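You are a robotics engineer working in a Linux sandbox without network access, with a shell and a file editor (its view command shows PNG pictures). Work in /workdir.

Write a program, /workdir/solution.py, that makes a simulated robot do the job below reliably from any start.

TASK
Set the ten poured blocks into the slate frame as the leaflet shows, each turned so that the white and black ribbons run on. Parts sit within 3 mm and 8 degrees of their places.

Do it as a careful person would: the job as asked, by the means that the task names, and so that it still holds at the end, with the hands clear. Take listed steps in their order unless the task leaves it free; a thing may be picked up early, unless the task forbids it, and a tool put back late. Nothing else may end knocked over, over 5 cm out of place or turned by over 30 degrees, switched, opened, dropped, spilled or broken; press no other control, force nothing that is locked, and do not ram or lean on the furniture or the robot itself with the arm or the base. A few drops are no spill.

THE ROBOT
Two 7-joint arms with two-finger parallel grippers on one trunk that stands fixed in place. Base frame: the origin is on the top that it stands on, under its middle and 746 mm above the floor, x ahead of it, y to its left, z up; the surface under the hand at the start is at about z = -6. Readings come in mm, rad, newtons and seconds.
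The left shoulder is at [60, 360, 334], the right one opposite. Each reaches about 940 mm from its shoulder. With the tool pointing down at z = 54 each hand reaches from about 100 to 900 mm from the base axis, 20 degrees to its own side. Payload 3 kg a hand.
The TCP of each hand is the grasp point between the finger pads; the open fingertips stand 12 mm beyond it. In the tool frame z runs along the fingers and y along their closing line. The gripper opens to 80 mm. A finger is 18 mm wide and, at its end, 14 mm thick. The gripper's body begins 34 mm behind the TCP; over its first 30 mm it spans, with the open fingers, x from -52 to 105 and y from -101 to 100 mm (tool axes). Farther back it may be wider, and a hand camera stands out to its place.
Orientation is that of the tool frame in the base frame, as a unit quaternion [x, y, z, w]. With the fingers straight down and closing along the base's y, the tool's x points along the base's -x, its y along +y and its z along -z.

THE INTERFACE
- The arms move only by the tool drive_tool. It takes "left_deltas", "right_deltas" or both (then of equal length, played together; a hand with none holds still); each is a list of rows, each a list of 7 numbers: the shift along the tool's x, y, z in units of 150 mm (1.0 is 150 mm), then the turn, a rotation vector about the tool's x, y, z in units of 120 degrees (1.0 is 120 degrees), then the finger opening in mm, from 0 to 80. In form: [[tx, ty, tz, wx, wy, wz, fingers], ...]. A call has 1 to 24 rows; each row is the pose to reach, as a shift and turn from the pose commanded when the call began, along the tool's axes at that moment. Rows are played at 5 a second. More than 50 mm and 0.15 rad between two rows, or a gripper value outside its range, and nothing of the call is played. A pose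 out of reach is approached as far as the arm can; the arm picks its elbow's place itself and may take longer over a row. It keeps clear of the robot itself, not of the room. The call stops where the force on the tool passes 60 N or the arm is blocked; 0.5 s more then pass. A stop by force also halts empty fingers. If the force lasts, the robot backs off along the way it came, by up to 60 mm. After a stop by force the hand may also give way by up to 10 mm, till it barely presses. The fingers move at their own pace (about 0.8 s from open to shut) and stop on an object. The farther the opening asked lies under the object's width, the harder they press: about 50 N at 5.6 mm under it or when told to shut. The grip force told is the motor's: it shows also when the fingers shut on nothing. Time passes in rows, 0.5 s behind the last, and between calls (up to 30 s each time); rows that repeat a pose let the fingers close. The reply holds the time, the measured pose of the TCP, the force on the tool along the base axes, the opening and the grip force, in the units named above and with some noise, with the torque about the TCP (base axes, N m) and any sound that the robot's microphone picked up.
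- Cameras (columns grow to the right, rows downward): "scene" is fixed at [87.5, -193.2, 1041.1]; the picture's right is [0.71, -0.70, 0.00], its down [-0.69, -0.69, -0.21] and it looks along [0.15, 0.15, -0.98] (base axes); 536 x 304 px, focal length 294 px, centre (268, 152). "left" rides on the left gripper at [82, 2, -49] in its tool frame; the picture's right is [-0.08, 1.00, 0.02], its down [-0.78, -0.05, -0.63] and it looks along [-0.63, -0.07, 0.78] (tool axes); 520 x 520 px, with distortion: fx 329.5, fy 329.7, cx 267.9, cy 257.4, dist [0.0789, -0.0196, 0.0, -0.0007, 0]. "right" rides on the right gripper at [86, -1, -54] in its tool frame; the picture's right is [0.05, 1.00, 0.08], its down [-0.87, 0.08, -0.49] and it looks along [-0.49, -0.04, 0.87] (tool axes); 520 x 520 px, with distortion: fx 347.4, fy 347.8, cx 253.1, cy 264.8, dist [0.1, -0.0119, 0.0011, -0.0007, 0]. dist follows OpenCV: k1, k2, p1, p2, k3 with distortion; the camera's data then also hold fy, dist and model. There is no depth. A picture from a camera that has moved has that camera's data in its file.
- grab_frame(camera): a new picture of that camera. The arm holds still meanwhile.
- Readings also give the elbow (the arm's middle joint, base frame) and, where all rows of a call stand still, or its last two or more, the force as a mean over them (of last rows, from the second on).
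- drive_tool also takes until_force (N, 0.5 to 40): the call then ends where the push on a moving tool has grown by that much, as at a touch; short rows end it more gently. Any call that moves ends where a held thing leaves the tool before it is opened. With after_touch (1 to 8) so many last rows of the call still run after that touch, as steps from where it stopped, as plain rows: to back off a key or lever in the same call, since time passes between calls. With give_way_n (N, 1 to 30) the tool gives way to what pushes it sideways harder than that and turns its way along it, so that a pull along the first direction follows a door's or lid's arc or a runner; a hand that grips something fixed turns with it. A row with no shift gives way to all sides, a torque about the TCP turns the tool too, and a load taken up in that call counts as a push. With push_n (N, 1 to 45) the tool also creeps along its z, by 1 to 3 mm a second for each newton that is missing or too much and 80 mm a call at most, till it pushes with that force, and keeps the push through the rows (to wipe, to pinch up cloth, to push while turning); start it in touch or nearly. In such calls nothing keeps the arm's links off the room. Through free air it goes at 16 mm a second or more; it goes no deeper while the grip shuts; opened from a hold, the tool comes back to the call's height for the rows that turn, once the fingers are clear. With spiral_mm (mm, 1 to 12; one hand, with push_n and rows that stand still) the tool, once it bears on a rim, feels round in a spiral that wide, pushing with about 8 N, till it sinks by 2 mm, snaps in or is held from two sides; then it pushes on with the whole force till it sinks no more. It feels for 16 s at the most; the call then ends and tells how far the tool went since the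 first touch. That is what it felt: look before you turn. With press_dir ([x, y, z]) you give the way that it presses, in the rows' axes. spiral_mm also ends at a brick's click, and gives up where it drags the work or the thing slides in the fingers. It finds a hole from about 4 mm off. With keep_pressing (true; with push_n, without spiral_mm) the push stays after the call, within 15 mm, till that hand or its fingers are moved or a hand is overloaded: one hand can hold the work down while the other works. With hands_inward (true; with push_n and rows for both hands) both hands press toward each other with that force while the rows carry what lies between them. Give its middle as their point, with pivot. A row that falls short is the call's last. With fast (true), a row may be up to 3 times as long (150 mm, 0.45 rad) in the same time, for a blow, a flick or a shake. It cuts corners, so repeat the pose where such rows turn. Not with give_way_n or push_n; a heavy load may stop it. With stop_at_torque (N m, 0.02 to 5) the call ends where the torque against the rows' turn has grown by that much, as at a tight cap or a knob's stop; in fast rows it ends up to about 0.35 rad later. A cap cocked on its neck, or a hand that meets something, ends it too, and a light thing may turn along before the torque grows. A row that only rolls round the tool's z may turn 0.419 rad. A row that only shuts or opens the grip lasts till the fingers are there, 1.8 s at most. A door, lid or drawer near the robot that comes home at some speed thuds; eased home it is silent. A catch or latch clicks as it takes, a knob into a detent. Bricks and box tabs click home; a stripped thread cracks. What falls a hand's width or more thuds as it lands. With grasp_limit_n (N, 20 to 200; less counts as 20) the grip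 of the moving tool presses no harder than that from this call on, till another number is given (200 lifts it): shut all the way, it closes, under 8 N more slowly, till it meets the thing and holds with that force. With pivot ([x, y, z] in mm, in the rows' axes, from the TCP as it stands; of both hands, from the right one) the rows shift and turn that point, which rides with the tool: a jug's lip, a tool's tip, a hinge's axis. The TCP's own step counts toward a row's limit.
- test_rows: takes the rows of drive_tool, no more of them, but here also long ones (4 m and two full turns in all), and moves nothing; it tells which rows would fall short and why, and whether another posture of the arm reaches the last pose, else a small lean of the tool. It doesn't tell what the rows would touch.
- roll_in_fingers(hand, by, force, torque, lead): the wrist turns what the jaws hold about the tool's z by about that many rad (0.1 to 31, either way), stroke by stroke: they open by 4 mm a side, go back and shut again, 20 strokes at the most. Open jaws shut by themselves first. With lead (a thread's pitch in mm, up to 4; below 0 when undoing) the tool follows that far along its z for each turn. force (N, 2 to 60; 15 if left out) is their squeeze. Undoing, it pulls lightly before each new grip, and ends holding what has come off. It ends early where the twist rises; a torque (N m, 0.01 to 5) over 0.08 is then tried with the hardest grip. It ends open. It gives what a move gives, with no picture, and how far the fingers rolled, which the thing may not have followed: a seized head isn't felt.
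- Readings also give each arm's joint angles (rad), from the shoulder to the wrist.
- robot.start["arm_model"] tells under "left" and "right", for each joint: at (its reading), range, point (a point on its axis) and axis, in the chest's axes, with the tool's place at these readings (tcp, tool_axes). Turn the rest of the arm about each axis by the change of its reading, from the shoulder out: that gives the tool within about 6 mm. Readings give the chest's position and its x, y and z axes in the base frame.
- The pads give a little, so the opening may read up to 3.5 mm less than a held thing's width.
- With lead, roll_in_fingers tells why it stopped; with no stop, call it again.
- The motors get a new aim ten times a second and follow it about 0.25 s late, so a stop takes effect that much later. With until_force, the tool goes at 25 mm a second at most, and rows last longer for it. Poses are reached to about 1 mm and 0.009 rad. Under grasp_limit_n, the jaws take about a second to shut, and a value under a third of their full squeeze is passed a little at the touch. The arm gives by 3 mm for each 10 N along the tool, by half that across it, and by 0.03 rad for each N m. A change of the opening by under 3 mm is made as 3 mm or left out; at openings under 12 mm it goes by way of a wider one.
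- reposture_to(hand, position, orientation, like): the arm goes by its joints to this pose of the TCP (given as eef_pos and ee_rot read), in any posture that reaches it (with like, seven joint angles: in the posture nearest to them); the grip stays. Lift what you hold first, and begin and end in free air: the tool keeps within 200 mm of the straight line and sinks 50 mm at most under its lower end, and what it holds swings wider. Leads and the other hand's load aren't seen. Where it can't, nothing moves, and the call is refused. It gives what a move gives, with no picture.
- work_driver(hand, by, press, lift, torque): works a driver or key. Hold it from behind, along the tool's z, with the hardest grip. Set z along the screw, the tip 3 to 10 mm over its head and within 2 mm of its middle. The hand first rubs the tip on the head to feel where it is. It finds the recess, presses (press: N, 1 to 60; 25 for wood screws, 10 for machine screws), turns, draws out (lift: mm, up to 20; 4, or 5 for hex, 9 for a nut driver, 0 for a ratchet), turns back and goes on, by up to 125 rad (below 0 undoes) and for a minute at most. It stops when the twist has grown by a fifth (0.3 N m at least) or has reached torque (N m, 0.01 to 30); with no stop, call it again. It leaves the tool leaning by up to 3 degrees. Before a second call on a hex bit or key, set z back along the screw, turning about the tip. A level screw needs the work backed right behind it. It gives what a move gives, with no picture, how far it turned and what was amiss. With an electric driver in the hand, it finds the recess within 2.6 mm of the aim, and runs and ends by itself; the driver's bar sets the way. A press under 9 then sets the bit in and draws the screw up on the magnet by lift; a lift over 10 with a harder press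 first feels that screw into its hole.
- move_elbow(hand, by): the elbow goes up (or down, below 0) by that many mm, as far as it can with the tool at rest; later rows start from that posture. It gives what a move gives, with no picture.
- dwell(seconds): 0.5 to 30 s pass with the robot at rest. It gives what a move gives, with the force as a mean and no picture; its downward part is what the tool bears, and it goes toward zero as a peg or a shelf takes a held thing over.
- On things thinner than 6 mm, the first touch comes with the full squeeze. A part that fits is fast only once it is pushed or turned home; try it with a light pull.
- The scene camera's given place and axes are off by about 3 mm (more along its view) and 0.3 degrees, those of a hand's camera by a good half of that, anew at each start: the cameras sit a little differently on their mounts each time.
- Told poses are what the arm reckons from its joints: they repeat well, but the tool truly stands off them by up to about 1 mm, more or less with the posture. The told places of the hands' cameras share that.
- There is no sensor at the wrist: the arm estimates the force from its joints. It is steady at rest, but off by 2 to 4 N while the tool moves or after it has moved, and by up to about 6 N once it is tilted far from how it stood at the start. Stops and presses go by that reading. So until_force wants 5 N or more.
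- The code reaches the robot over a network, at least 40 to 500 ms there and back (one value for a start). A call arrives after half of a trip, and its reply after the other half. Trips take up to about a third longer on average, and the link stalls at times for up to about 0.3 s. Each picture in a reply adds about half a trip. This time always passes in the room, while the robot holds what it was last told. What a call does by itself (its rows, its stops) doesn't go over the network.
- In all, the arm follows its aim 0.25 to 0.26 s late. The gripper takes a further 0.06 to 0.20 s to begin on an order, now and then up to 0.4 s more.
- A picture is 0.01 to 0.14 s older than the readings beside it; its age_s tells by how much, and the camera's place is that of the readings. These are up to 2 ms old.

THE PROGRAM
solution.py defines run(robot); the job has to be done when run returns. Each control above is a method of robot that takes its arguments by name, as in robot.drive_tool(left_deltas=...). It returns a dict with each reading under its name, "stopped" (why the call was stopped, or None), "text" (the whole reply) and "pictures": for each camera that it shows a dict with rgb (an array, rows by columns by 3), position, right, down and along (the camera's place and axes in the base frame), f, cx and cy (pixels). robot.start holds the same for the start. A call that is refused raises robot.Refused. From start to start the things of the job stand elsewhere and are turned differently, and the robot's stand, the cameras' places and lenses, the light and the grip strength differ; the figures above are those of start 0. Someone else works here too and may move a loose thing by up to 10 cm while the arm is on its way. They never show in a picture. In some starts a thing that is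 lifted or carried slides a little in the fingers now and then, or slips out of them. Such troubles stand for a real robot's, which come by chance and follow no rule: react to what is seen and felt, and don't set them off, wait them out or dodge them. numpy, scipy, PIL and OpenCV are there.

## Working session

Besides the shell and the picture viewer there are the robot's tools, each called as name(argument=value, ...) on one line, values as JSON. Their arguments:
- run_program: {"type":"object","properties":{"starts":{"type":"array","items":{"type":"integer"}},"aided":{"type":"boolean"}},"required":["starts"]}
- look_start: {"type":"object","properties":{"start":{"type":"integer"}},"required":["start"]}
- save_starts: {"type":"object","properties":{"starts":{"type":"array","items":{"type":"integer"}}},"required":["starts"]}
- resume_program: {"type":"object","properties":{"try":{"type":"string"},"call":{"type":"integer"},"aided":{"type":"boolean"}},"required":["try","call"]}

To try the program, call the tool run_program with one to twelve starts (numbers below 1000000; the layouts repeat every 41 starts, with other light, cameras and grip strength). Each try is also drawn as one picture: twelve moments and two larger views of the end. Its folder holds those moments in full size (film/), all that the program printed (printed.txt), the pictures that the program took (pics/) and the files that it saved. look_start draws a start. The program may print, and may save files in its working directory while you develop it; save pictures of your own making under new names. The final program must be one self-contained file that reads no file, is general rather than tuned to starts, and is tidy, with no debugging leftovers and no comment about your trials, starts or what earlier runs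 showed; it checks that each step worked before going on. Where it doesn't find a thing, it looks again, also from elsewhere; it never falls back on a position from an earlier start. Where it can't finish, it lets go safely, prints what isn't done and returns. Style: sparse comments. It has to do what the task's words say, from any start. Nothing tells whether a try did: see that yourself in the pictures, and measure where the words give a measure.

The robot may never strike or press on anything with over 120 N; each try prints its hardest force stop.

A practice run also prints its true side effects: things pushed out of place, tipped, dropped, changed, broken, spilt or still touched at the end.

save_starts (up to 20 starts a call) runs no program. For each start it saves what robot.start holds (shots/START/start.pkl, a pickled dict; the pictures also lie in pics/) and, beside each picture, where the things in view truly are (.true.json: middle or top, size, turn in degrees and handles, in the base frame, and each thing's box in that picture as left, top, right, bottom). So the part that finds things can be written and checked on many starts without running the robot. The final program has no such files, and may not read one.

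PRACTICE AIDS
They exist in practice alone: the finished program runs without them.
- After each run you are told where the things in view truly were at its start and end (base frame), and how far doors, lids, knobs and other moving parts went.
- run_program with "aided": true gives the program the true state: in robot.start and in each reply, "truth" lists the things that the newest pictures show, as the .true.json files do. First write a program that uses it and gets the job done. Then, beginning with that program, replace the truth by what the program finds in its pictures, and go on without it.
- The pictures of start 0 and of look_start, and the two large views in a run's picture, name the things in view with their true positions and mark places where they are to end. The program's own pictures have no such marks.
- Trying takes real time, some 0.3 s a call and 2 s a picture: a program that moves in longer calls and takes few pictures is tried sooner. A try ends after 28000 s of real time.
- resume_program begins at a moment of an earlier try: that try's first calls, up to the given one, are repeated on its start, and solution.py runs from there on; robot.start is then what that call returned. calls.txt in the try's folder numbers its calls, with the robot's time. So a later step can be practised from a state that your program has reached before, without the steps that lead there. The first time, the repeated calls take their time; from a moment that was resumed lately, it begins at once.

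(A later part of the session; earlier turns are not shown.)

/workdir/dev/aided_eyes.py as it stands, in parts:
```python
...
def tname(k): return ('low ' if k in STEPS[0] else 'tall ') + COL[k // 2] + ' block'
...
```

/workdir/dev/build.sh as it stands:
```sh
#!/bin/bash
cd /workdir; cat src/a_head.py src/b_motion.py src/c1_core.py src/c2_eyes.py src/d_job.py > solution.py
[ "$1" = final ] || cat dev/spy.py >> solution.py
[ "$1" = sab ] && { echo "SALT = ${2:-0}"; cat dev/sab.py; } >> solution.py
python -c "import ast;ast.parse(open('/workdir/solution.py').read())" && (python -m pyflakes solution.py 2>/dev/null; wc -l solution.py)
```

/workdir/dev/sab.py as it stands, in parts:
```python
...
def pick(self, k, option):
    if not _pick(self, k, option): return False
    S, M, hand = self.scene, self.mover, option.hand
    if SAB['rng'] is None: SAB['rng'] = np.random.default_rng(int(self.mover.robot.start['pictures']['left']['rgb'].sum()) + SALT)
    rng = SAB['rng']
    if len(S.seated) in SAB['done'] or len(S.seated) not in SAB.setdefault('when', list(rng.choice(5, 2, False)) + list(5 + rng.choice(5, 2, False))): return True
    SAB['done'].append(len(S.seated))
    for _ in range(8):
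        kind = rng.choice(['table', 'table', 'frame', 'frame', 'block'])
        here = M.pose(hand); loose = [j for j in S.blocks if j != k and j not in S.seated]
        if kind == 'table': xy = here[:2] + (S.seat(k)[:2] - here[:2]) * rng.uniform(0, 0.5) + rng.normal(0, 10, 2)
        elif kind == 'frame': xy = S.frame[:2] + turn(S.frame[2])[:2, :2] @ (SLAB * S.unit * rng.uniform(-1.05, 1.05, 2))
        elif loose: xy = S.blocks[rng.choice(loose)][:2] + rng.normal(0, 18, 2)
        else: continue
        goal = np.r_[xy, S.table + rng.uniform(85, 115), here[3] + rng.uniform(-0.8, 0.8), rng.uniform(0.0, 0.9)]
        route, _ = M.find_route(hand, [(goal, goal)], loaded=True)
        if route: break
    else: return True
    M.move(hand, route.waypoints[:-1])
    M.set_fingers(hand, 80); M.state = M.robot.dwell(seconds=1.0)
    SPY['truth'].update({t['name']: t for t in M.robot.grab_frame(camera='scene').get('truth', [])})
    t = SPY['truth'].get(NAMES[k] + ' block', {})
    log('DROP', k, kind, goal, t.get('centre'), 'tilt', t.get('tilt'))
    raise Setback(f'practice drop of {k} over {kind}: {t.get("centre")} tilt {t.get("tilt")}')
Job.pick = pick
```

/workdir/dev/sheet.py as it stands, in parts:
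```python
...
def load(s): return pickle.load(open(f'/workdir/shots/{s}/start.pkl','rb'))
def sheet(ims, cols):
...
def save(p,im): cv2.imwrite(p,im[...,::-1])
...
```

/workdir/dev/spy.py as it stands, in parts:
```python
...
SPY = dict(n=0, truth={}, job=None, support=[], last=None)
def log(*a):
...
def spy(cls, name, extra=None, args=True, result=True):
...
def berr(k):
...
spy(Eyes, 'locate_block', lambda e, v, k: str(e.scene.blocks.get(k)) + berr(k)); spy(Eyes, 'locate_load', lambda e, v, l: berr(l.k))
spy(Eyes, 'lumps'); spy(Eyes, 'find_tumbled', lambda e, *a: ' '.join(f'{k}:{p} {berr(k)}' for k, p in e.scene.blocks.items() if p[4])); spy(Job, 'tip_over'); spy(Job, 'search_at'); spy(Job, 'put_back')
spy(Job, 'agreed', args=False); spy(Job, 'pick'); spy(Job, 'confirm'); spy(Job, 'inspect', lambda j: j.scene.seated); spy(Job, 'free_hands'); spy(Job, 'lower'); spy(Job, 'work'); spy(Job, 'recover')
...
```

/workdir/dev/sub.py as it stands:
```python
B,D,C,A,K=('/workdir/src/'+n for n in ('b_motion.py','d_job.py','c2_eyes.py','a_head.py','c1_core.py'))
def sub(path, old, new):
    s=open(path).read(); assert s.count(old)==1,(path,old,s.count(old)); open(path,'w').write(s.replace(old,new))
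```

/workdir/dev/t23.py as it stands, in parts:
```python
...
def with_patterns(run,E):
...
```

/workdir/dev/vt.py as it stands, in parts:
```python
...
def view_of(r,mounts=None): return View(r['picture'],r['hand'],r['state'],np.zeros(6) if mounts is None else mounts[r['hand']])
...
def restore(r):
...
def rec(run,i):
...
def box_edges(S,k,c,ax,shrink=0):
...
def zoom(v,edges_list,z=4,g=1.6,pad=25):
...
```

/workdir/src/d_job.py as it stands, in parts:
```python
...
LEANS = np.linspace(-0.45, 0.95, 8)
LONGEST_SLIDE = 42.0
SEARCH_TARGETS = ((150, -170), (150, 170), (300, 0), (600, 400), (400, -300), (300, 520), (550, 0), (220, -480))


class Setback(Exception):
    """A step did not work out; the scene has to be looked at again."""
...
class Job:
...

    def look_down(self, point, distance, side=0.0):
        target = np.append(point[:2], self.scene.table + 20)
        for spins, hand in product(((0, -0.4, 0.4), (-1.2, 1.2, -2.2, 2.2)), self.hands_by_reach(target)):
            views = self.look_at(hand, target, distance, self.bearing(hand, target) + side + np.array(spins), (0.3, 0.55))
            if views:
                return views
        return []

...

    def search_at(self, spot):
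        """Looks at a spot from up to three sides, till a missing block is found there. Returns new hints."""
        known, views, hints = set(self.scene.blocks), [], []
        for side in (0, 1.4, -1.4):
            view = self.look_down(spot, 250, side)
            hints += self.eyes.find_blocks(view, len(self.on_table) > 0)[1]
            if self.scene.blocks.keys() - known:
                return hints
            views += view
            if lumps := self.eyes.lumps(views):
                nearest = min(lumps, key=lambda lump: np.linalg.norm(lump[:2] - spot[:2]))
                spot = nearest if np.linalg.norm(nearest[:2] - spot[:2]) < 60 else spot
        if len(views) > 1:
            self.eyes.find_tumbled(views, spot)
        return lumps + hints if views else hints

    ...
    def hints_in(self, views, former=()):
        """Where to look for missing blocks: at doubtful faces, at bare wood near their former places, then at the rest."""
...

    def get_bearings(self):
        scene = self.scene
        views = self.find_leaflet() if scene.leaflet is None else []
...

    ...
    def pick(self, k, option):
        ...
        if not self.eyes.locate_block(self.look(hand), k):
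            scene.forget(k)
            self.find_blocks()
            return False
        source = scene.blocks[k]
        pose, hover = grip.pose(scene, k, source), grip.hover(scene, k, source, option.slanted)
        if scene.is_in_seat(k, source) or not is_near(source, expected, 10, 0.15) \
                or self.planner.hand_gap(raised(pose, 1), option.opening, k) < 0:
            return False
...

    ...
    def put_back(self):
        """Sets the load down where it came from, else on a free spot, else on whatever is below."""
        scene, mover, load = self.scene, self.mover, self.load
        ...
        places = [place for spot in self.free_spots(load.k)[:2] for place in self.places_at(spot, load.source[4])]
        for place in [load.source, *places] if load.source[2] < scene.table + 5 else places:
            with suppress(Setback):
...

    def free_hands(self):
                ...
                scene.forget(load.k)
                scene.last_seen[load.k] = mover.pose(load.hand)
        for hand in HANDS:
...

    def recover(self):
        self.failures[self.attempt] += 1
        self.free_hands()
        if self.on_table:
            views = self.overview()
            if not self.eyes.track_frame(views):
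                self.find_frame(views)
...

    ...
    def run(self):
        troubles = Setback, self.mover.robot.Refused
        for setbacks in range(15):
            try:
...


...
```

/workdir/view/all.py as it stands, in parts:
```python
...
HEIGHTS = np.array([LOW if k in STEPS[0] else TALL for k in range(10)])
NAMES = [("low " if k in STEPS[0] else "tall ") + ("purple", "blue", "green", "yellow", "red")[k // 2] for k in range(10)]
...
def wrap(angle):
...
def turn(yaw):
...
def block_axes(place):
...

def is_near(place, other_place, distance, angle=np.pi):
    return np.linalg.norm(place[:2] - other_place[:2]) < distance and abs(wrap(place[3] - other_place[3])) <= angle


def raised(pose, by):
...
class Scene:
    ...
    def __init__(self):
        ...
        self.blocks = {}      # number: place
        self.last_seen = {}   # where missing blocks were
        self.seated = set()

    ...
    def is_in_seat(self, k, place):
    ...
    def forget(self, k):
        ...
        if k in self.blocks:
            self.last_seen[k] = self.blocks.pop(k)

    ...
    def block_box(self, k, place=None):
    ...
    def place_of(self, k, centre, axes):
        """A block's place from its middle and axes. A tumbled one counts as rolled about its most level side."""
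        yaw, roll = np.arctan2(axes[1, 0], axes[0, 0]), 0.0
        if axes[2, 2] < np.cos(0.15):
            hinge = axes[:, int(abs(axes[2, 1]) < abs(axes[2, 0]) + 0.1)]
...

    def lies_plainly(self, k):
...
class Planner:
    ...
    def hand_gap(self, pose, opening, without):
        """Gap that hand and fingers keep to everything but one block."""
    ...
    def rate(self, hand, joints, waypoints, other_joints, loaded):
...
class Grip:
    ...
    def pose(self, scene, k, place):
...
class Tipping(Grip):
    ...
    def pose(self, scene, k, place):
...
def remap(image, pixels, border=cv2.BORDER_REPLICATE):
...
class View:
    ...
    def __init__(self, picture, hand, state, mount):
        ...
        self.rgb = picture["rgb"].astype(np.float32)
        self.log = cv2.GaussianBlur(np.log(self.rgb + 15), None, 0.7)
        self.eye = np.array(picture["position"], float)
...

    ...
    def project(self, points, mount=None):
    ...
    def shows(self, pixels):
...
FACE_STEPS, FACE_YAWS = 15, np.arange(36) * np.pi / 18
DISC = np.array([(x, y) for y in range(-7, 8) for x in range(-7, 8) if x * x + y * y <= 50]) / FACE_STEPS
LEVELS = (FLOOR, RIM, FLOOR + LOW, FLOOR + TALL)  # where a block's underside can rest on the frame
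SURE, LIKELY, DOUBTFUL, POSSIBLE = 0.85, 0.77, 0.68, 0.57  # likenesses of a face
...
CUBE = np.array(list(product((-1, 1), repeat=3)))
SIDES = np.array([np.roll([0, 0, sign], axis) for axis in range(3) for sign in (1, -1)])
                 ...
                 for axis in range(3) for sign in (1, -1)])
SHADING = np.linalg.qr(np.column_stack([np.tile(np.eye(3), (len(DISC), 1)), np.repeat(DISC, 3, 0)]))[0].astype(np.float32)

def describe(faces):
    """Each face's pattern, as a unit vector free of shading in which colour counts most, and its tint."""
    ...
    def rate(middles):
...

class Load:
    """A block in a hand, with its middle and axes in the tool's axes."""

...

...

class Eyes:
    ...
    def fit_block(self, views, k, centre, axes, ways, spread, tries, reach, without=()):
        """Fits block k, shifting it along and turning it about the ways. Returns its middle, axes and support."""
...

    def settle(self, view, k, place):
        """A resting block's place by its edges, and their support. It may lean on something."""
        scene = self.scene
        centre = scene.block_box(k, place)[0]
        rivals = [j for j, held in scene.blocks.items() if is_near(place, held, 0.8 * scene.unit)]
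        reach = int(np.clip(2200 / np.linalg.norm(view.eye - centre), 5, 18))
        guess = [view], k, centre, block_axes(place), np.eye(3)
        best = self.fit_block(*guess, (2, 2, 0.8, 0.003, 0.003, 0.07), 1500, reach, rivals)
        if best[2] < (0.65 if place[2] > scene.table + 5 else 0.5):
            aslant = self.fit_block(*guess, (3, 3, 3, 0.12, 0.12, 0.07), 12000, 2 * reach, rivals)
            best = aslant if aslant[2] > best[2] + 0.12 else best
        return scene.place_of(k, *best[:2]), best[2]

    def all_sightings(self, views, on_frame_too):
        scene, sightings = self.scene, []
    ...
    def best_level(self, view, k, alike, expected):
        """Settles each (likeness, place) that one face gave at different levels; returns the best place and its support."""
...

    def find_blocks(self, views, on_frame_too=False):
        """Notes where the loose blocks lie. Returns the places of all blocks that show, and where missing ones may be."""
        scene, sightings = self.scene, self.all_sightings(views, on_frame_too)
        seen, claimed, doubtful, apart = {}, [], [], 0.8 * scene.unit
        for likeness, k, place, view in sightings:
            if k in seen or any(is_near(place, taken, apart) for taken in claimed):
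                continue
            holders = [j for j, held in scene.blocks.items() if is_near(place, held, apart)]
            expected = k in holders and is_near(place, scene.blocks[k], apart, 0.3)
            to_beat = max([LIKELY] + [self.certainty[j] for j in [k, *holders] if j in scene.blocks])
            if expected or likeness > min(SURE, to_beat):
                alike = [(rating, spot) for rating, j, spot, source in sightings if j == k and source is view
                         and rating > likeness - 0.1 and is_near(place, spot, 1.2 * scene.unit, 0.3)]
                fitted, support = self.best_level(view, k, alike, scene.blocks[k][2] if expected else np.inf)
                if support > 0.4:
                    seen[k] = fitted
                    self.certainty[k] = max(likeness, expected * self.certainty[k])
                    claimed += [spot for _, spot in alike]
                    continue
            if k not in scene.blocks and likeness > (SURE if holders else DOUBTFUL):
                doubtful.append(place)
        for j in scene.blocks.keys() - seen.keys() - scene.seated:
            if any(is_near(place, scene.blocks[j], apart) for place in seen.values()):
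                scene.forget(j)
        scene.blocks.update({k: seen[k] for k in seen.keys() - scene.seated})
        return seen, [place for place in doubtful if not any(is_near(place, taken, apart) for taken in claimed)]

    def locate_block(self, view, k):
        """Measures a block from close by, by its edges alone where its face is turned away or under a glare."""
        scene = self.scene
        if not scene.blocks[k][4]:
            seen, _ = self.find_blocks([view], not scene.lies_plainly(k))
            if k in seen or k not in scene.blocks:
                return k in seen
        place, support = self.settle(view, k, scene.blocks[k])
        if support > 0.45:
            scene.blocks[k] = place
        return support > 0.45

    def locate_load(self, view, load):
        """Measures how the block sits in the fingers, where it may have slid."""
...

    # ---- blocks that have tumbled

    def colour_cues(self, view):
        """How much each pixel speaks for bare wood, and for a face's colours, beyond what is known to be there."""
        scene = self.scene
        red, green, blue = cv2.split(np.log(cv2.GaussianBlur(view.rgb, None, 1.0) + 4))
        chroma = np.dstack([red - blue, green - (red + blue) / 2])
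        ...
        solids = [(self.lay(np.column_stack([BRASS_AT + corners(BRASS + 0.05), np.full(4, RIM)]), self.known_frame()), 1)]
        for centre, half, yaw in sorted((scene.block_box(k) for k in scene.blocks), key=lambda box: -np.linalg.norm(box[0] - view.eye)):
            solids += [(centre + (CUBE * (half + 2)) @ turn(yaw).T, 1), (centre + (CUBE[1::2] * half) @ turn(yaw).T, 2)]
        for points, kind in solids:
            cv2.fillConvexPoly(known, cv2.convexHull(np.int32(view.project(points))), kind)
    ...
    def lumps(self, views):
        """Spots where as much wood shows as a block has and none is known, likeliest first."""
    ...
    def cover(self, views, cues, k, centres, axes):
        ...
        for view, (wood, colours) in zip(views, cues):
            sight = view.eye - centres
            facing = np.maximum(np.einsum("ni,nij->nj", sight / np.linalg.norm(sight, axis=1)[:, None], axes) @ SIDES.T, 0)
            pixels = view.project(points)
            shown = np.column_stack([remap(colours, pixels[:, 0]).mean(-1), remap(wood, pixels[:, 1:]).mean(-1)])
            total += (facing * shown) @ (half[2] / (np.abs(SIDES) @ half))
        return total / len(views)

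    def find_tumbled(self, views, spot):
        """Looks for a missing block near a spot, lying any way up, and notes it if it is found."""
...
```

View /workdir/view/t.png

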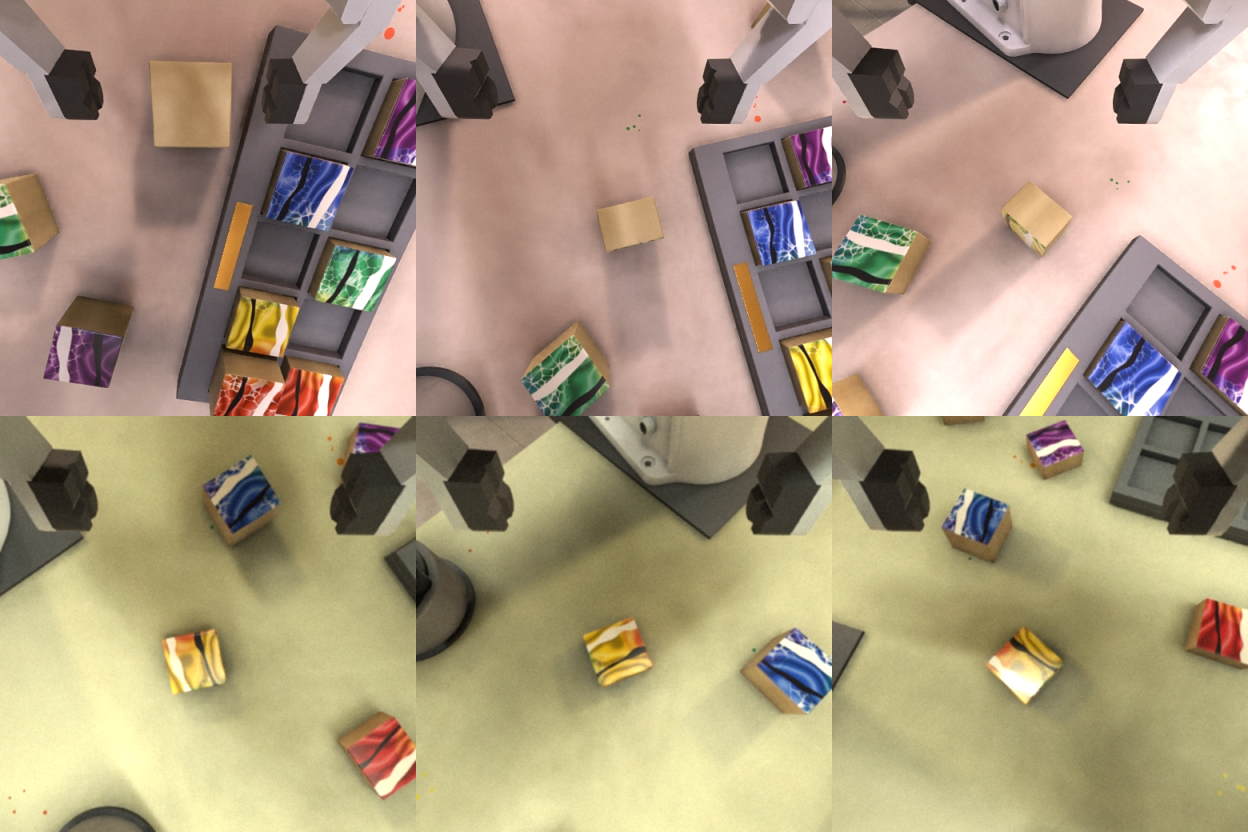

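```bash
cd /workdir/dev; mkdir -p bak; cp ../src/*.py bak/; python - <<'E'
from sub import *
import re
sub(A,'''def is_near(place, other_place, distance, angle=np.pi):
    return np.linalg.norm(place[:2] - other_place[:2]) < distance and abs(wrap(place[3] - other_place[3])) <= angle
''','''def apart(place, other_place):
    return np.linalg.norm(place[:2] - other_place[:2])


def is_near(place, other_place, distance, angle=None):
    return apart(place, other_place) < distance and (angle is None or abs(wrap(place[3] - other_place[3])) < angle)
''')
sub(A,'''        if axes[2, 2] < np.cos(0.15):''','''        if axes[2, 2] < np.cos(0.12):''')
sub(A,'''        self.last_seen = {}   # where missing blocks were
''','''        self.lost = {}        # number: last known place
''')
sub(A,'self.last_seen[k] = self.blocks.pop(k)','self.lost[k] = self.blocks.pop(k)')
s=open(C).read()
a=s.index('    def settle(self'); b=s.index('    def all_sightings')
s=s[:a]+'''    def settle(self, view, k, place):
        """A resting block's place by its edges, and their support."""
        scene = self.scene
        centre = scene.block_box(k, place)[0]
        rivals = [j for j, held in scene.blocks.items() if is_near(place, held, 0.8 * scene.unit)]
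        reach = int(np.clip(2200 / np.linalg.norm(view.eye - centre), 5, 18))
        tilt = 0.003 + 0.1 * abs(np.sin(2 * place[4]))
        centre, axes, support = self.fit_block([view], k, centre, block_axes(place), turn(place[3]),
                                               (2, 2, 0.8, tilt, 0.003, 0.07), 1500, reach, rivals)
        return scene.place_of(k, centre, axes), support

'''+s[b:]
a=s.index('    def find_blocks(self'); b=s.index('    def locate_load')
s=s[:a]+'''    def find_blocks(self, views, on_frame_too=False):
        """Notes where the loose blocks lie. Returns the places of all blocks that show, and where missing ones may be."""
        scene, sightings = self.scene, self.all_sightings(views, on_frame_too)
        seen, claimed, doubtful, close = {}, [], [], 0.8 * scene.unit
        for likeness, k, place, view in sightings:
            if k in seen or any(is_near(place, taken, close) for taken in claimed):
                continue
            holders = [j for j, held in scene.blocks.items() if is_near(place, held, close)]
            expected = k in holders and is_near(place, scene.blocks[k], close, 0.3)
            to_beat = max([LIKELY] + [self.certainty[j] for j in [k, *holders] if j in scene.blocks])
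            if expected or likeness > min(SURE, to_beat) and k not in scene.lost:
                alike = [(rating, spot) for rating, j, spot, source in sightings if j == k and source is view
                         and rating > likeness - 0.1 and is_near(place, spot, 1.2 * scene.unit, 0.3)]
                fitted, support = self.best_level(view, k, alike, scene.blocks[k][2] if expected else np.inf)
                if support > 0.4:
                    seen[k] = fitted
                    self.certainty[k] = max(likeness, expected * self.certainty[k])
                    claimed += [spot for _, spot in alike]
                    continue
            if k not in scene.blocks and likeness > (SURE if holders else DOUBTFUL):
                doubtful.append(place)
        for j in scene.blocks.keys() - seen.keys() - scene.seated:
            if any(is_near(place, scene.blocks[j], close) and abs(place[2] - scene.blocks[j][2]) < 5 and not scene.blocks[j][4]
                   for place in seen.values()):
                scene.forget(j)
        scene.blocks.update({k: seen[k] for k in seen.keys() - scene.seated})
        return seen, [place for place in doubtful if not any(is_near(place, taken, close) for taken in claimed)]

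    def locate_block(self, view, k):
        """Measures a block from close by, by its edges alone where its face is turned away or under a glare."""
        scene = self.scene
        in_seat = scene.is_in_seat(k, scene.blocks[k])
        if in_seat or scene.lies_plainly(k):
            seen, _ = self.find_blocks([view], in_seat)
            if k in seen or k not in scene.blocks:
                return k in seen
        place, support = self.settle(view, k, scene.blocks[k])
        if support > 0.45:
            scene.blocks[k] = place
        return support > 0.45

'''+s[b:]
a=s.index('    # ---- blocks that have tumbled'); b=s.index('    def colour_cues')
s=s[:a]+'''    # ---- blocks that have fallen

    def face_match(self, views, k, centres, axes):
        """How much the views speak for block k's face on blocks with these middles and axes, at each quarter turn."""
        disc = np.column_stack([DISC, np.full(len(DISC), HEIGHTS[k] / 2)]) * self.scene.unit
        points = centres[:, None] + disc @ np.swapaxes(axes, 1, 2)
        total, weights = 0, 0
        for view in views:
            pixels = view.project(points)
            weight = np.clip(4 * facing(view, centres, axes)[:, :1] - 0.6, 0, 1) * view.shows(pixels).all(1, keepdims=True)
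            likeness = describe(remap(view.soft, pixels))[0] @ self.patterns[k, ::len(FACE_YAWS) // 4].T
            total, weights = total + weight * (likeness - 0.4), weights + weight
        return total / np.maximum(weights, 1) ** 0.5

'''+s[b:]
s=s.replace('''        for centre, half, yaw in sorted((scene.block_box(k) for k in scene.blocks), key=lambda box: -np.linalg.norm(box[0] - view.eye)):
            solids += [(centre + (CUBE * (half + 2)) @ turn(yaw).T, 1), (centre + (CUBE[1::2] * half) @ turn(yaw).T, 2)]
''','''        for k in sorted(scene.blocks, key=lambda k: -np.linalg.norm(scene.block_box(k)[0] - view.eye)):
            centre, half, yaw = scene.block_box(k)
            solids.append((centre + (CUBE * (half + 2)) @ turn(yaw).T, 1))
            if self.face_match([view], k, centre[None], turn(yaw)[None]).max() < 0.3:  # something may lie on it
                solids.append((centre + (CUBE[1::2] * half) @ turn(yaw).T, 2))
''')
s=s.replace('''            sight = view.eye - centres
            facing = np.maximum(np.einsum("ni,nij->nj", sight / np.linalg.norm(sight, axis=1)[:, None], axes) @ SIDES.T, 0)
            pixels = view.project(points)
''','''            pixels = view.project(points)
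''').replace('total += (facing * shown) @','total += (facing(view, centres, axes) * shown) @')
a=s.index('    def find_tumbled')
s=s[:a]+'''    def guesses_by_face(self, views, k, spot, random):
        """Middles, axes and free ways of block k where its face shows near a spot: at each level, and aslant."""
        scene, guesses = self.scene, []
        for level in (0, *LEVELS):
            found = [sighting for view in views for sighting in self.sightings(view, [k], spot[:2] + [[-90], [90]], level)]
            if found:
                place = max(found, key=lambda sighting: sighting[0])[2]
                guesses.append((scene.block_box(k, place)[0], block_axes(place), ON_A_LEVEL))
        if guesses:
            centres, axes, _ = map(np.array, zip(*guesses))
            aslant = evolve(lambda *poses: self.face_match(views, k, *poses)[:, 0], centres, Rotation.from_matrix(axes), ANY_WAY, random)
            guesses.append((*aslant, ANY_WAY))
        return guesses

    def guesses_by_wood(self, views, cues, k, spot, random):
        """Middles, axes and free ways of block k that account for the wood near a spot: on a side, face down and aslant."""
        scene, count = self.scene, 3000
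        for roll in (np.pi / 2, np.pi, None, None, None):
            if roll:
                turns = Rotation.from_euler("yz", np.column_stack([np.full(count, roll), random.uniform(0, 2 * np.pi, count)]))
                heights, free = np.full(count, scene.block_box(k, np.array([0, 0, 0, 0, roll]))[1][2]), ON_A_LEVEL
            else:
                turns, heights, free = Rotation.from_quat(random.normal(size=(count, 4))), random.uniform(15, 70, count), ANY_WAY
            centres = np.column_stack([spot[:2] + random.normal(0, 18, (count, 2)), scene.table + heights])
            yield *evolve(lambda *poses: self.cover(views, cues, k, *poses), centres, turns, free, random), free

    def find_stray(self, views, spot):
        """Looks for a missing block near a spot, lying any way up, and notes it if it is found."""
        scene, random, fits = self.scene, np.random.default_rng(0), []
        cues = [self.colour_cues(view) for view in views]
        for k in set(range(10)) - scene.blocks.keys():
            face = block_axes(scene.lost.get(k, np.zeros(5)))[:, 2]
            for *guess, free in (*self.guesses_by_face(views, k, spot, random), *self.guesses_by_wood(views, cues, k, spot, random)):
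                spread = np.repeat([2, 0.07], 3) * np.maximum(free, 0.1)
                centre, axes, support = self.fit_block(views, k, *guess, np.eye(3), spread, 5000, 12)
                for way_up in (axes, axes * [1, -1, -1]):
                    cover = self.cover(views, cues, k, centre[None], way_up[None])[0]
                    match = self.face_match(views, k, centre[None], way_up[None])[0]
                    place = scene.place_of(k, centre, way_up @ turn(match.argmax() * np.pi / 2))
                    if support > 0.42 and cover + match.max() > 0.15 and place[2] > scene.table - 5:
                        rating = support + 0.5 * cover + 0.5 * match.max() + 0.04 * (free is ON_A_LEVEL) + 0.04 * face @ way_up[:, 2]
                        fits.append((rating, k, place))
        if fits:
            _, k, scene.blocks[k] = max(fits, key=lambda fit: fit[0])
            scene.lost.pop(k, None)
            self.certainty[k] = 0
        return bool(fits)
'''
s=s.replace('''class Load:
''','''def facing(view, centres, axes):
    """How squarely each side of each block faces the camera."""
    sight = view.eye - centres
    return np.maximum(np.einsum("ni,nij->nj", sight / np.linalg.norm(sight, axis=1)[:, None], axes) @ SIDES.T, 0)


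def evolve(rate, centres, turns, free, random):
    """The best middle and axes after ever finer random changes to the best ones."""
    for keep, share in ((30, 1), (30, 0.8), (20, 0.6), (10, 0.4), (6, 0.25), (2, 0.15), (1, 0)):
        parents = np.resize(np.argsort(-rate(centres, turns.as_matrix()))[:keep], 600)
        change = random.normal(0, share, (600, 6)) * np.repeat([6, 0.25], 3) * free * (np.arange(600) >= keep)[:, None]
        centres, turns = centres[parents] + change[:, :3], Rotation.from_rotvec(change[:, 3:]) * turns[parents]
    return centres[0], turns[0].as_matrix()


class Load:
''')
s=s.replace('''SHADING = ''','''ON_A_LEVEL, ANY_WAY = np.array([1, 1, 0, 0, 0, 1]), np.ones(6)  # the shifts and turns that are free
SHADING = ''')
open(C,'w').write(s)
sub(K,'''        self.log = cv2''','''        self.soft = cv2.GaussianBlur(self.rgb, None, 1.3)
        self.log = cv2''')
sub(C,'np.log(cv2.GaussianBlur(view.rgb, None, 1.0) + 4)','np.log(view.soft + 4)')

s=open(D).read()
a=s.index('    def search_at'); b=s.index('    def get_bearings')
s=s[:a]+'''    def hints_in(self, views):
        """Notes the blocks that show, and tells where doubtful faces or bare wood may be missing ones."""
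        faces = self.eyes.find_blocks(views)[1]
        return faces + self.eyes.lumps(views) if views and len(self.scene.blocks) < 10 else []

    def search_at(self, spot):
        """Looks for a missing block at a spot, from up to three sides. Returns new hints."""
        known, views = len(self.scene.blocks), []
        for side, leans in ((0, STEEP_LEANS), (1.4, (0, 0.2)), (-1.4, (0, 0.2))):
            views += self.look_down(spot, 250, side, leans)
            hints = self.hints_in(views)
            near = [hint for hint in hints if is_near(hint, spot, 60)]
            if len(self.scene.blocks) > known or len(views) > 1 and not near:
                return hints
            spot = near[0] if near else spot
        if views:
            self.eyes.find_stray(views, spot)
        return hints

    def find_blocks(self, views=()):
        """Looks closer at hints, those near lost blocks first, then all over the table, for as long as one is missing."""
        scene, visited, sweep = self.scene, [], list(SEARCH_TARGETS)
        hints = self.hints_in(views)
        while len(scene.blocks) < 10 and sweep:
            former = list(scene.lost.values())
            likely = [hint for hint in hints if any(is_near(hint, place, 150) for place in former)]
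            spots = [spot for spot in likely + former + hints if not any(is_near(spot, seen, 40) for seen in visited)]
            if spots and len(visited) < 4 + (len(SEARCH_TARGETS) - len(sweep)) // 2:
                visited.append(spots[0])
                hints += self.search_at(spots[0])
            else:
                hints = self.hints_in(self.look_down(np.array(sweep.pop(0)), 430)) + hints

'''+s[b:]
s=s.replace('def look_down(self, point, distance, side=0.0):','def look_down(self, point, distance, side=0.0, leans=STEEP_LEANS):').replace('np.array(spins), (0.3, 0.55))','np.array(spins), leans)')
s=s.replace('LONGEST_SLIDE = ','STEEP_LEANS = (0.3, 0.55)  # with these a camera looks about straight down\nLONGEST_SLIDE = ')
s=s.replace('scene.last_seen[load.k] = mover.pose(load.hand)','scene.lost[load.k] = np.append(mover.pose(load.hand)[:4], 0)')
s=s.replace('''"""Sets the load down where it came from, else on a free spot, else on whatever is below."""''','''"""Sets the load down on a free spot, else where it came from, else on whatever is below."""''')
s=s.replace('[load.source, *places] if','[*places, load.source] if')
s=s.replace('''            scene.forget(k)
            self.find_blocks()
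            return False
''','''            self.failures[self.attempt] += 1
            scene.forget(k)
            self.find_blocks()
            return False
''')
s=s.replace('hand_gap(raised(pose, 1), option.opening, k) < 0:','hand_gap(raised(pose, 1), option.opening, k) < 0.7:')
open(D,'w').write(s)
s=open('spy.py').read()
s=s.replace("spy(Eyes, 'find_tumbled', lambda e, *a: ' '.join(f'{k}:{p} {berr(k)}' for k, p in e.scene.blocks.items() if p[4]))","spy(Eyes, 'find_stray', lambda e, *a: ' '.join(f'{k}:{p} {berr(k)}' for k, p in e.scene.blocks.items() if not e.certainty[k]))")
open('spy.py','w').write(s)
E
grep -n "last_seen\|scene.lost\|\.lost" ../src/*.py
```

```text
../src/a_head.py:97:        self.lost = {}        # number: last known place
../src/a_head.py:116:            self.lost[k] = self.blocks.pop(k)
../src/c2_eyes.py:435:            if expected or likeness > min(SURE, to_beat) and k not in scene.lost:
../src/c2_eyes.py:577:            face = block_axes(scene.lost.get(k, np.zeros(5)))[:, 2]
../src/c2_eyes.py:590:            scene.lost.pop(k, None)
../src/d_job.py:258:            former = list(scene.lost.values())
../src/d_job.py:599:                scene.lost[load.k] = np.append(mover.pose(load.hand)[:4], 0)
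```

```bash
cd /workdir/dev; python - <<'E'
from sub import *
sub(D,'for setbacks in range(15):','for setbacks in range(MOST_SETBACKS):')
sub(D,'LONGEST_SLIDE = 42.0\n','LONGEST_SLIDE = 42.0\nMOST_SETBACKS = 20\n')
sub(D,'former = list(scene.lost.values())','former = [place for k, place in scene.lost.items() if k not in scene.blocks]')
s=open('sab.py').read()
s=s.replace("list(rng.choice(5, 2, False)) + list(5 + rng.choice(5, 2, False))","list(rng.choice(10, 8, False))").replace("['table', 'table', 'frame', 'frame', 'block']","['table', 'frame', 'frame', 'frame', 'block']").replace("rng.uniform(0.0, 0.9)]","rng.choice([0, 0.1, 0.25, 0.5])]").replace("rng.uniform(85, 115)","rng.uniform(80, 95)")
s=s.replace("raise Setback(f'practice drop of {k} over {kind}: {t.get(\"centre\")} tilt {t.get(\"tilt\")}')","raise Setback(f'practice drop {k}')")
s+='''MOST_SETBACKS = 22
_overview = Job.overview
def overview(self):
    r = _overview(self)
    SPY['truth'].update({t['name']: t for t in self.mover.robot.grab_frame(camera='scene').get('truth', [])})
    for k in self.scene.lost:
        t = SPY['truth'].get(NAMES[k] + ' block', {}); log('LOST', k, t.get('centre'), 'tilt', t.get('tilt'))
    return r
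Job.overview = overview
_print = print
def print(*a, **kw):
    if 'file' in kw or not str(a[0]).startswith('Setback'): _print(*a, **kw)
'''
open('sab.py','w').write(s)
E
cat > t24.py <<'E'
"""offline find_stray: python t24.py RUN:i,j,k:x,y ..."""
from t23 import *
ims=[]
for arg in sys.argv[1:]:
    run,idx,spot=arg.split(':'); idx=list(map(int,idx.split(','))); spot=np.array(list(map(float,spot.split(','))))
    rs=[rec(run,i) for i in idx]; S,E,v,L=restore(rs[-1]); with_patterns(run,E)
    if len(spot)>2: S.forget(int(spot[2]))
    views=[view_of(r,E.mounts) for r in rs]; miss=[k for k in range(10) if k not in S.blocks]
    t0=time.time(); ok=E.find_stray(views,spot)
    print(run,idx,ok,'%.1fs'%(time.time()-t0))
    for k in miss:
        t=rs[-1]['truth'].get(tname(k),{}); print('  ',k,S.blocks.get(k), S.block_box(k)[0] if k in S.blocks else '',t.get('centre'),t.get('yaw'),t.get('tilt'))
        if k in S.blocks:
            e=box_edges(S,k,S.block_box(k)[0],block_axes(S.blocks[k]))
            ims+=[cv2.resize(zoom(v,[e[4:],e[:4]],z=3,g=1.2),(300,300)) for v in views]
if ims: save('/workdir/view/t.png',sheet(ims,6))
E
python t24.py 022_start2:51,52,53:224,108 022_start2:61,62,63:224,108 022_start5:63,64,65:320,-244 022_start5:25,30,36:286,-105,3 022_start9:13,14,15:184,100,7; ./build.sh sab 1
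```

```text
022_start2 [51, 52, 53] True 1.2s
   6 [221.32 105.68  -4.99  -1.67   1.56] [221.32 105.68  19.96] [222.0, 106.0, 22.0] -96.0 90
022_start2 [61, 62, 63] True 1.1s
   6 [222.5   99.33  -5.08   3.05   1.57] [222.5   99.33  19.76] [223.0, 100.0, 22.0] 174.0 90
022_start5 [63, 64, 65] True 1.0s
   6 [ 306.38 -236.5    -4.74    1.95    3.14] [ 306.38 -236.5    11.45] [448.0, 270.0, 12.0] 74.0 0
022_start5 [25, 30, 36] True 1.6s
   3 [ 288.43 -103.31   -7.01    4.49    0.47] [ 288.43 -103.31   11.01] [287.0, -103.0, 13.0] 78.0 27
022_start9 [13, 14, 15] True 3.4s
   1 None  [252.0, -332.0, 14.0] 6.0 0
   7 [174.55 103.68  -4.13   1.14   0.  ] [174.55 103.68   5.51] [175.0, 103.0, 6.0] 65.0 0
   9 None  [251.0, -218.0, 14.0] -5.0 0
1962 solution.py
```

View /workdir/view/t.png

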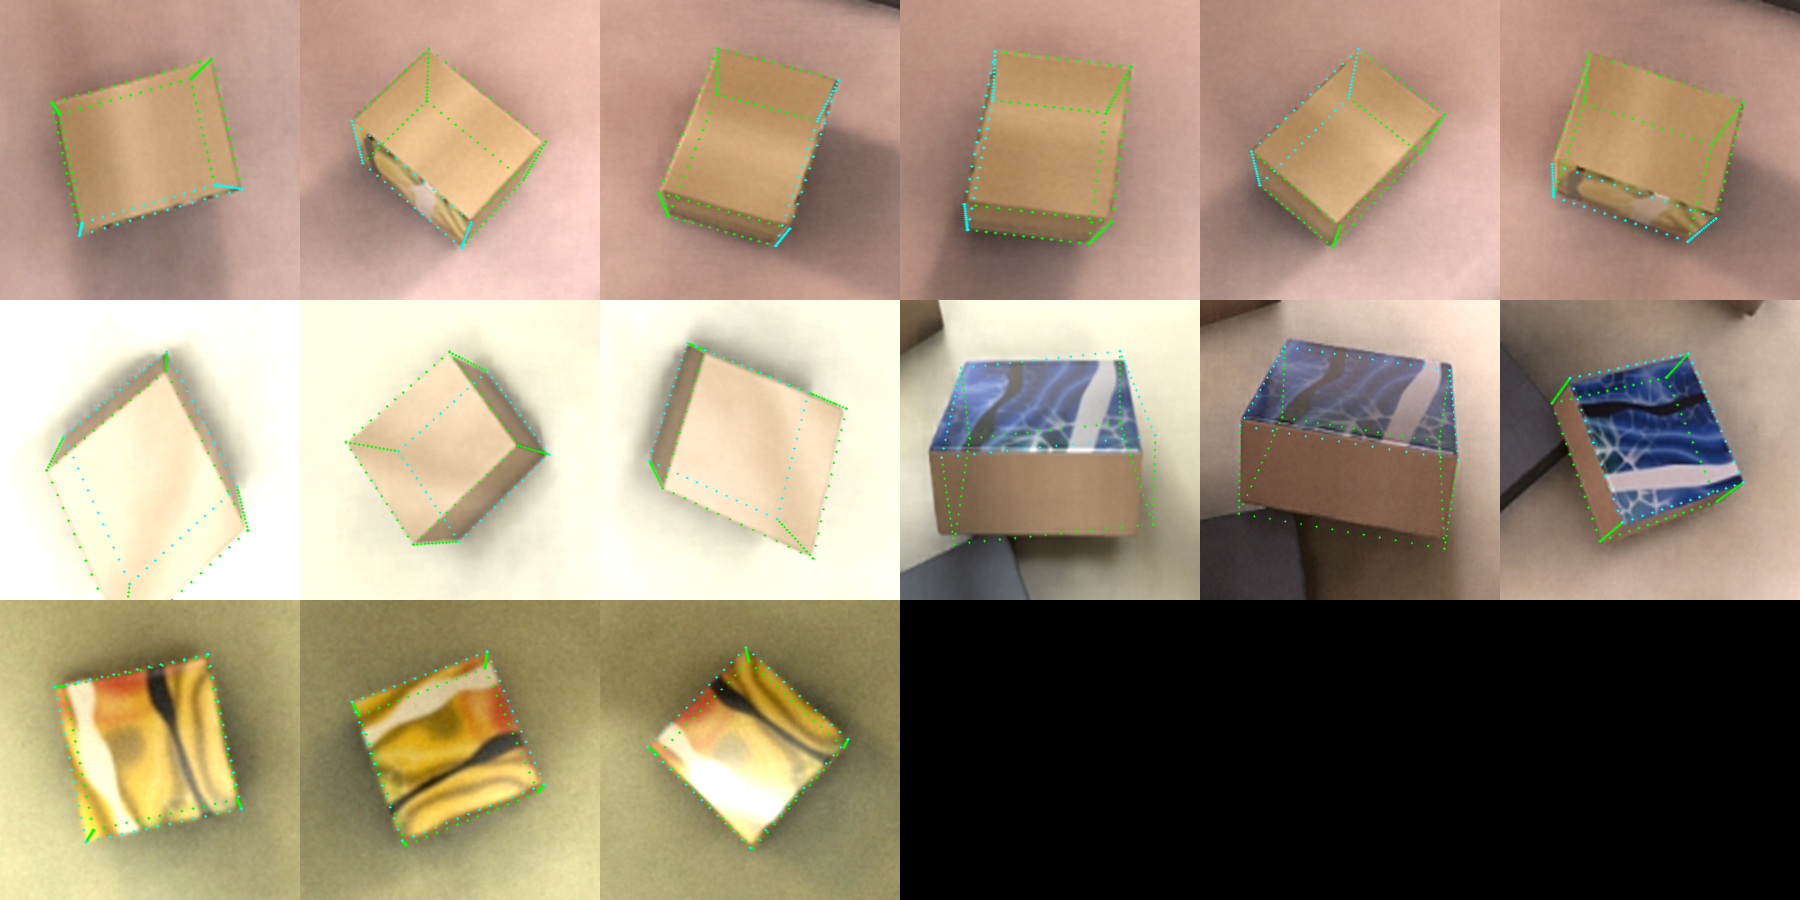

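run_program(starts=[11,12,13,14], aided=true)

```text
start 11: the program ran to its end; ended at 934 s after 657 calls; force stops 0; side effects: none; picture: runs/023_start11/film.png
truly, at the start (base frame, mm): slate frame middle [405.0, 287.0, 3.0], turned -48.0 degrees; low purple block middle [476.0, 431.0, 3.0], turned -100.0 degrees; tall purple block middle [695.0, 274.0, 10.0], turned -13.0 degrees; tall blue block middle [289.0, -62.0, 10.0], turned -43.0 degrees; low blue block middle [607.0, 157.0, 3.0], turned 154.0 degrees; low green block middle [151.0, 167.0, 3.0], turned 111.0 degrees; tall green block middle [682.0, 445.0, 10.0], turned -173.0 degrees; tall yellow block middle [282.0, 102.0, 10.0], turned -154.0 degrees; low yellow block middle [237.0, -111.0, 3.0], turned -56.0 degrees; low red block middle [621.0, 275.0, 3.0], turned -175.0 degrees; tall red block middle [515.0, 119.0, 10.0], turned 130.0 degrees; leaflet middle [625.0, -37.0, 125.0], turned -136.0 degrees
truly, at the end (base frame, mm): slate frame middle [405.0, 287.0, 3.0], turned -48.0 degrees; low purple block middle [362.0, 382.0, 13.0], turned -48.0 degrees; tall purple block middle [325.0, 350.0, 20.0], turned -48.0 degrees; tall blue block middle [396.0, 345.0, 20.0], turned -48.0 degrees; low blue block middle [358.0, 312.0, 13.0], turned -48.0 degrees; low green block middle [428.0, 307.0, 13.0], turned -49.0 degrees; tall green block middle [391.0, 274.0, 20.0], turned -48.0 degrees; tall yellow block middle [462.0, 269.0, 20.0], turned -49.0 degrees; low yellow block middle [424.0, 237.0, 13.0], turned -48.0 degrees; low red block middle [496.0, 231.0, 13.0], turned -49.0 degrees; tall red block middle [459.0, 199.0, 20.0], turned -48.0 degrees
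All ten blocks sit in the frame as the leaflet shows.
t 934 cpu 81 pics 127

start 12: the program ran to its end; ended at 2698 s after 1551 calls; force stops 0; side effects: none; picture: runs/023_start12/film.png
truly, at the start (base frame, mm): slate frame middle [426.0, 23.0, 9.0], turned -86.0 degrees; low purple block middle [389.0, 291.0, 8.0], turned -154.0 degrees; tall purple block middle [177.0, 58.0, 16.0], turned 106.0 degrees; tall blue block middle [599.0, 326.0, 16.0], turned 14.0 degrees; low blue block middle [527.0, -238.0, 8.0], turned -165.0 degrees; low green block middle [290.0, 71.0, 8.0], turned 23.0 degrees; tall green block middle [191.0, -128.0, 16.0], turned 89.0 degrees; tall yellow block middle [233.0, 206.0, 16.0], turned -175.0 degrees; low yellow block middle [255.0, -358.0, 8.0], turned 125.0 degrees; low red block middle [258.0, 294.0, 8.0], turned -16.0 degrees; tall red block middle [382.0, -266.0, 16.0], turned 42.0 degrees; leaflet middle [683.0, 39.0, 121.0], turned -93.0 degrees
truly, at the end (base frame, mm): slate frame middle [426.0, 22.0, 9.0], turned -86.0 degrees; low purple block middle [453.0, 142.0, 20.0], turned -86.0 degrees; tall purple block middle [396.0, 137.0, 28.0], turned -85.0 degrees; tall blue block middle [457.0, 82.0, 28.0], turned -86.0 degrees; low blue block middle [399.0, 78.0, 20.0], turned -86.0 degrees; low green block middle [462.0, 25.0, 20.0], turned -86.0 degrees; tall green block middle [405.0, 21.0, 28.0], turned -86.0 degrees; tall yellow block middle [466.0, -33.0, 28.0], turned -86.0 degrees; low yellow block middle [408.0, -37.0, 20.0], turned -86.0 degrees; low red block middle [471.0, -91.0, 20.0], turned -87.0 degrees; tall red block middle [413.0, -95.0, 28.0], turned -86.0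 degrees
All ten blocks sit in the frame as the leaflet shows.
t 2698 cpu 512 pics 407

start 13: the program ran to its end; ended at 707 s after 505 calls; force stops 0; side effects: none; picture: runs/023_start13/film.png
truly, at the start (base frame, mm): slate frame middle [390.0, 2.0, 8.0], turned -88.0 degrees; low purple block middle [310.0, 285.0, 8.0], turned -118.0 degrees; tall purple block middle [506.0, -67.0, 15.0], turned 56.0 degrees; tall blue block middle [291.0, -239.0, 15.0], turned -108.0 degrees; low blue block middle [202.0, 40.0, 8.0], turned -86.0 degrees; low green block middle [518.0, -241.0, 8.0], turned 177.0 degrees; tall green block middle [240.0, 199.0, 15.0], turned -18.0 degrees; tall yellow block middle [449.0, 232.0, 15.0], turned -93.0 degrees; low yellow block middle [251.0, 344.0, 8.0], turned -105.0 degrees; low red block middle [435.0, -195.0, 8.0], turned -28.0 degrees; tall red block middle [142.0, -189.0, 15.0], turned -15.0 degrees; leaflet middle [672.0, 81.0, 123.0], turned -89.0 degrees
truly, at the end (base frame, mm): slate frame middle [390.0, 2.0, 8.0], turned -88.0 degrees; low purple block middle [419.0, 106.0, 18.0], turned -88.0 degrees; tall purple block middle [506.0, -67.0, 15.0], turned 56.0 degrees; tall blue block middle [291.0, -239.0, 15.0], turned -108.0 degrees; low blue block middle [370.0, 53.0, 18.0], turned -88.0 degrees; low green block middle [375.0, -105.0, 22.0], turned -180.0 degrees; tall green block middle [240.0, 199.0, 15.0], turned -18.0 degrees; tall yellow block middle [449.0, 232.0, 15.0], turned -93.0 degrees; low yellow block middle [373.0, -50.0, 18.0], turned -88.0 degrees; low red block middle [426.0, -101.0, 18.0], turned -88.0 degrees; tall red block middle [142.0, -189.0,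 15.0], turned -15.0 degrees
Not done: these blocks are not set: tall purple, tall blue, low green, tall green, tall yellow, tall red
t 707 cpu 112 pics 142

start 14: the program ran to its end; ended at 1202 s after 790 calls; force stops 0; side effects: none; picture: runs/023_start14/film.png
truly, at the start (base frame, mm): slate frame middle [331.0, 251.0, 3.0], turned -24.0 degrees; low purple block middle [488.0, 312.0, 2.0], turned -179.0 degrees; tall purple block middle [237.0, -14.0, 10.0], turned -130.0 degrees; tall blue block middle [490.0, 97.0, 10.0], turned 51.0 degrees; low blue block middle [588.0, 169.0, 2.0], turned 74.0 degrees; low green block middle [513.0, 536.0, 2.0], turned 62.0 degrees; tall green block middle [603.0, 355.0, 10.0], turned 6.0 degrees; tall yellow block middle [686.0, 451.0, 10.0], turned -33.0 degrees; low yellow block middle [49.0, 133.0, 2.0], turned -143.0 degrees; low red block middle [363.0, -45.0, 2.0], turned -66.0 degrees; tall red block middle [293.0, 85.0, 10.0], turned 35.0 degrees; leaflet middle [642.0, -28.0, 133.0], turned -138.0 degrees
truly, at the end (base frame, mm): slate frame middle [333.0, 253.0, 3.0], turned -23.0 degrees; low purple block middle [252.0, 322.0, 13.0], turned -23.0 degrees; tall purple block middle [231.0, 276.0, 20.0], turned -23.0 degrees; tall blue block middle [298.0, 302.0, 20.0], turned -23.0 degrees; low blue block middle [279.0, 256.0, 13.0], turned -23.0 degrees; low green block middle [345.0, 282.0, 13.0], turned -23.0 degrees; tall green block middle [325.0, 236.0, 20.0], turned -23.0 degrees; tall yellow block middle [392.0, 263.0, 20.0], turned -24.0 degrees; low yellow block middle [373.0, 216.0, 13.0], turned -23.0 degrees; low red block middle [439.0, 242.0, 13.0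], turned -23.0 degrees; tall red block middle [419.0, 196.0, 20.0], turned -23.0 degrees
All ten blocks sit in the frame as the leaflet shows.
t 1202 cpu 93 pics 153
```

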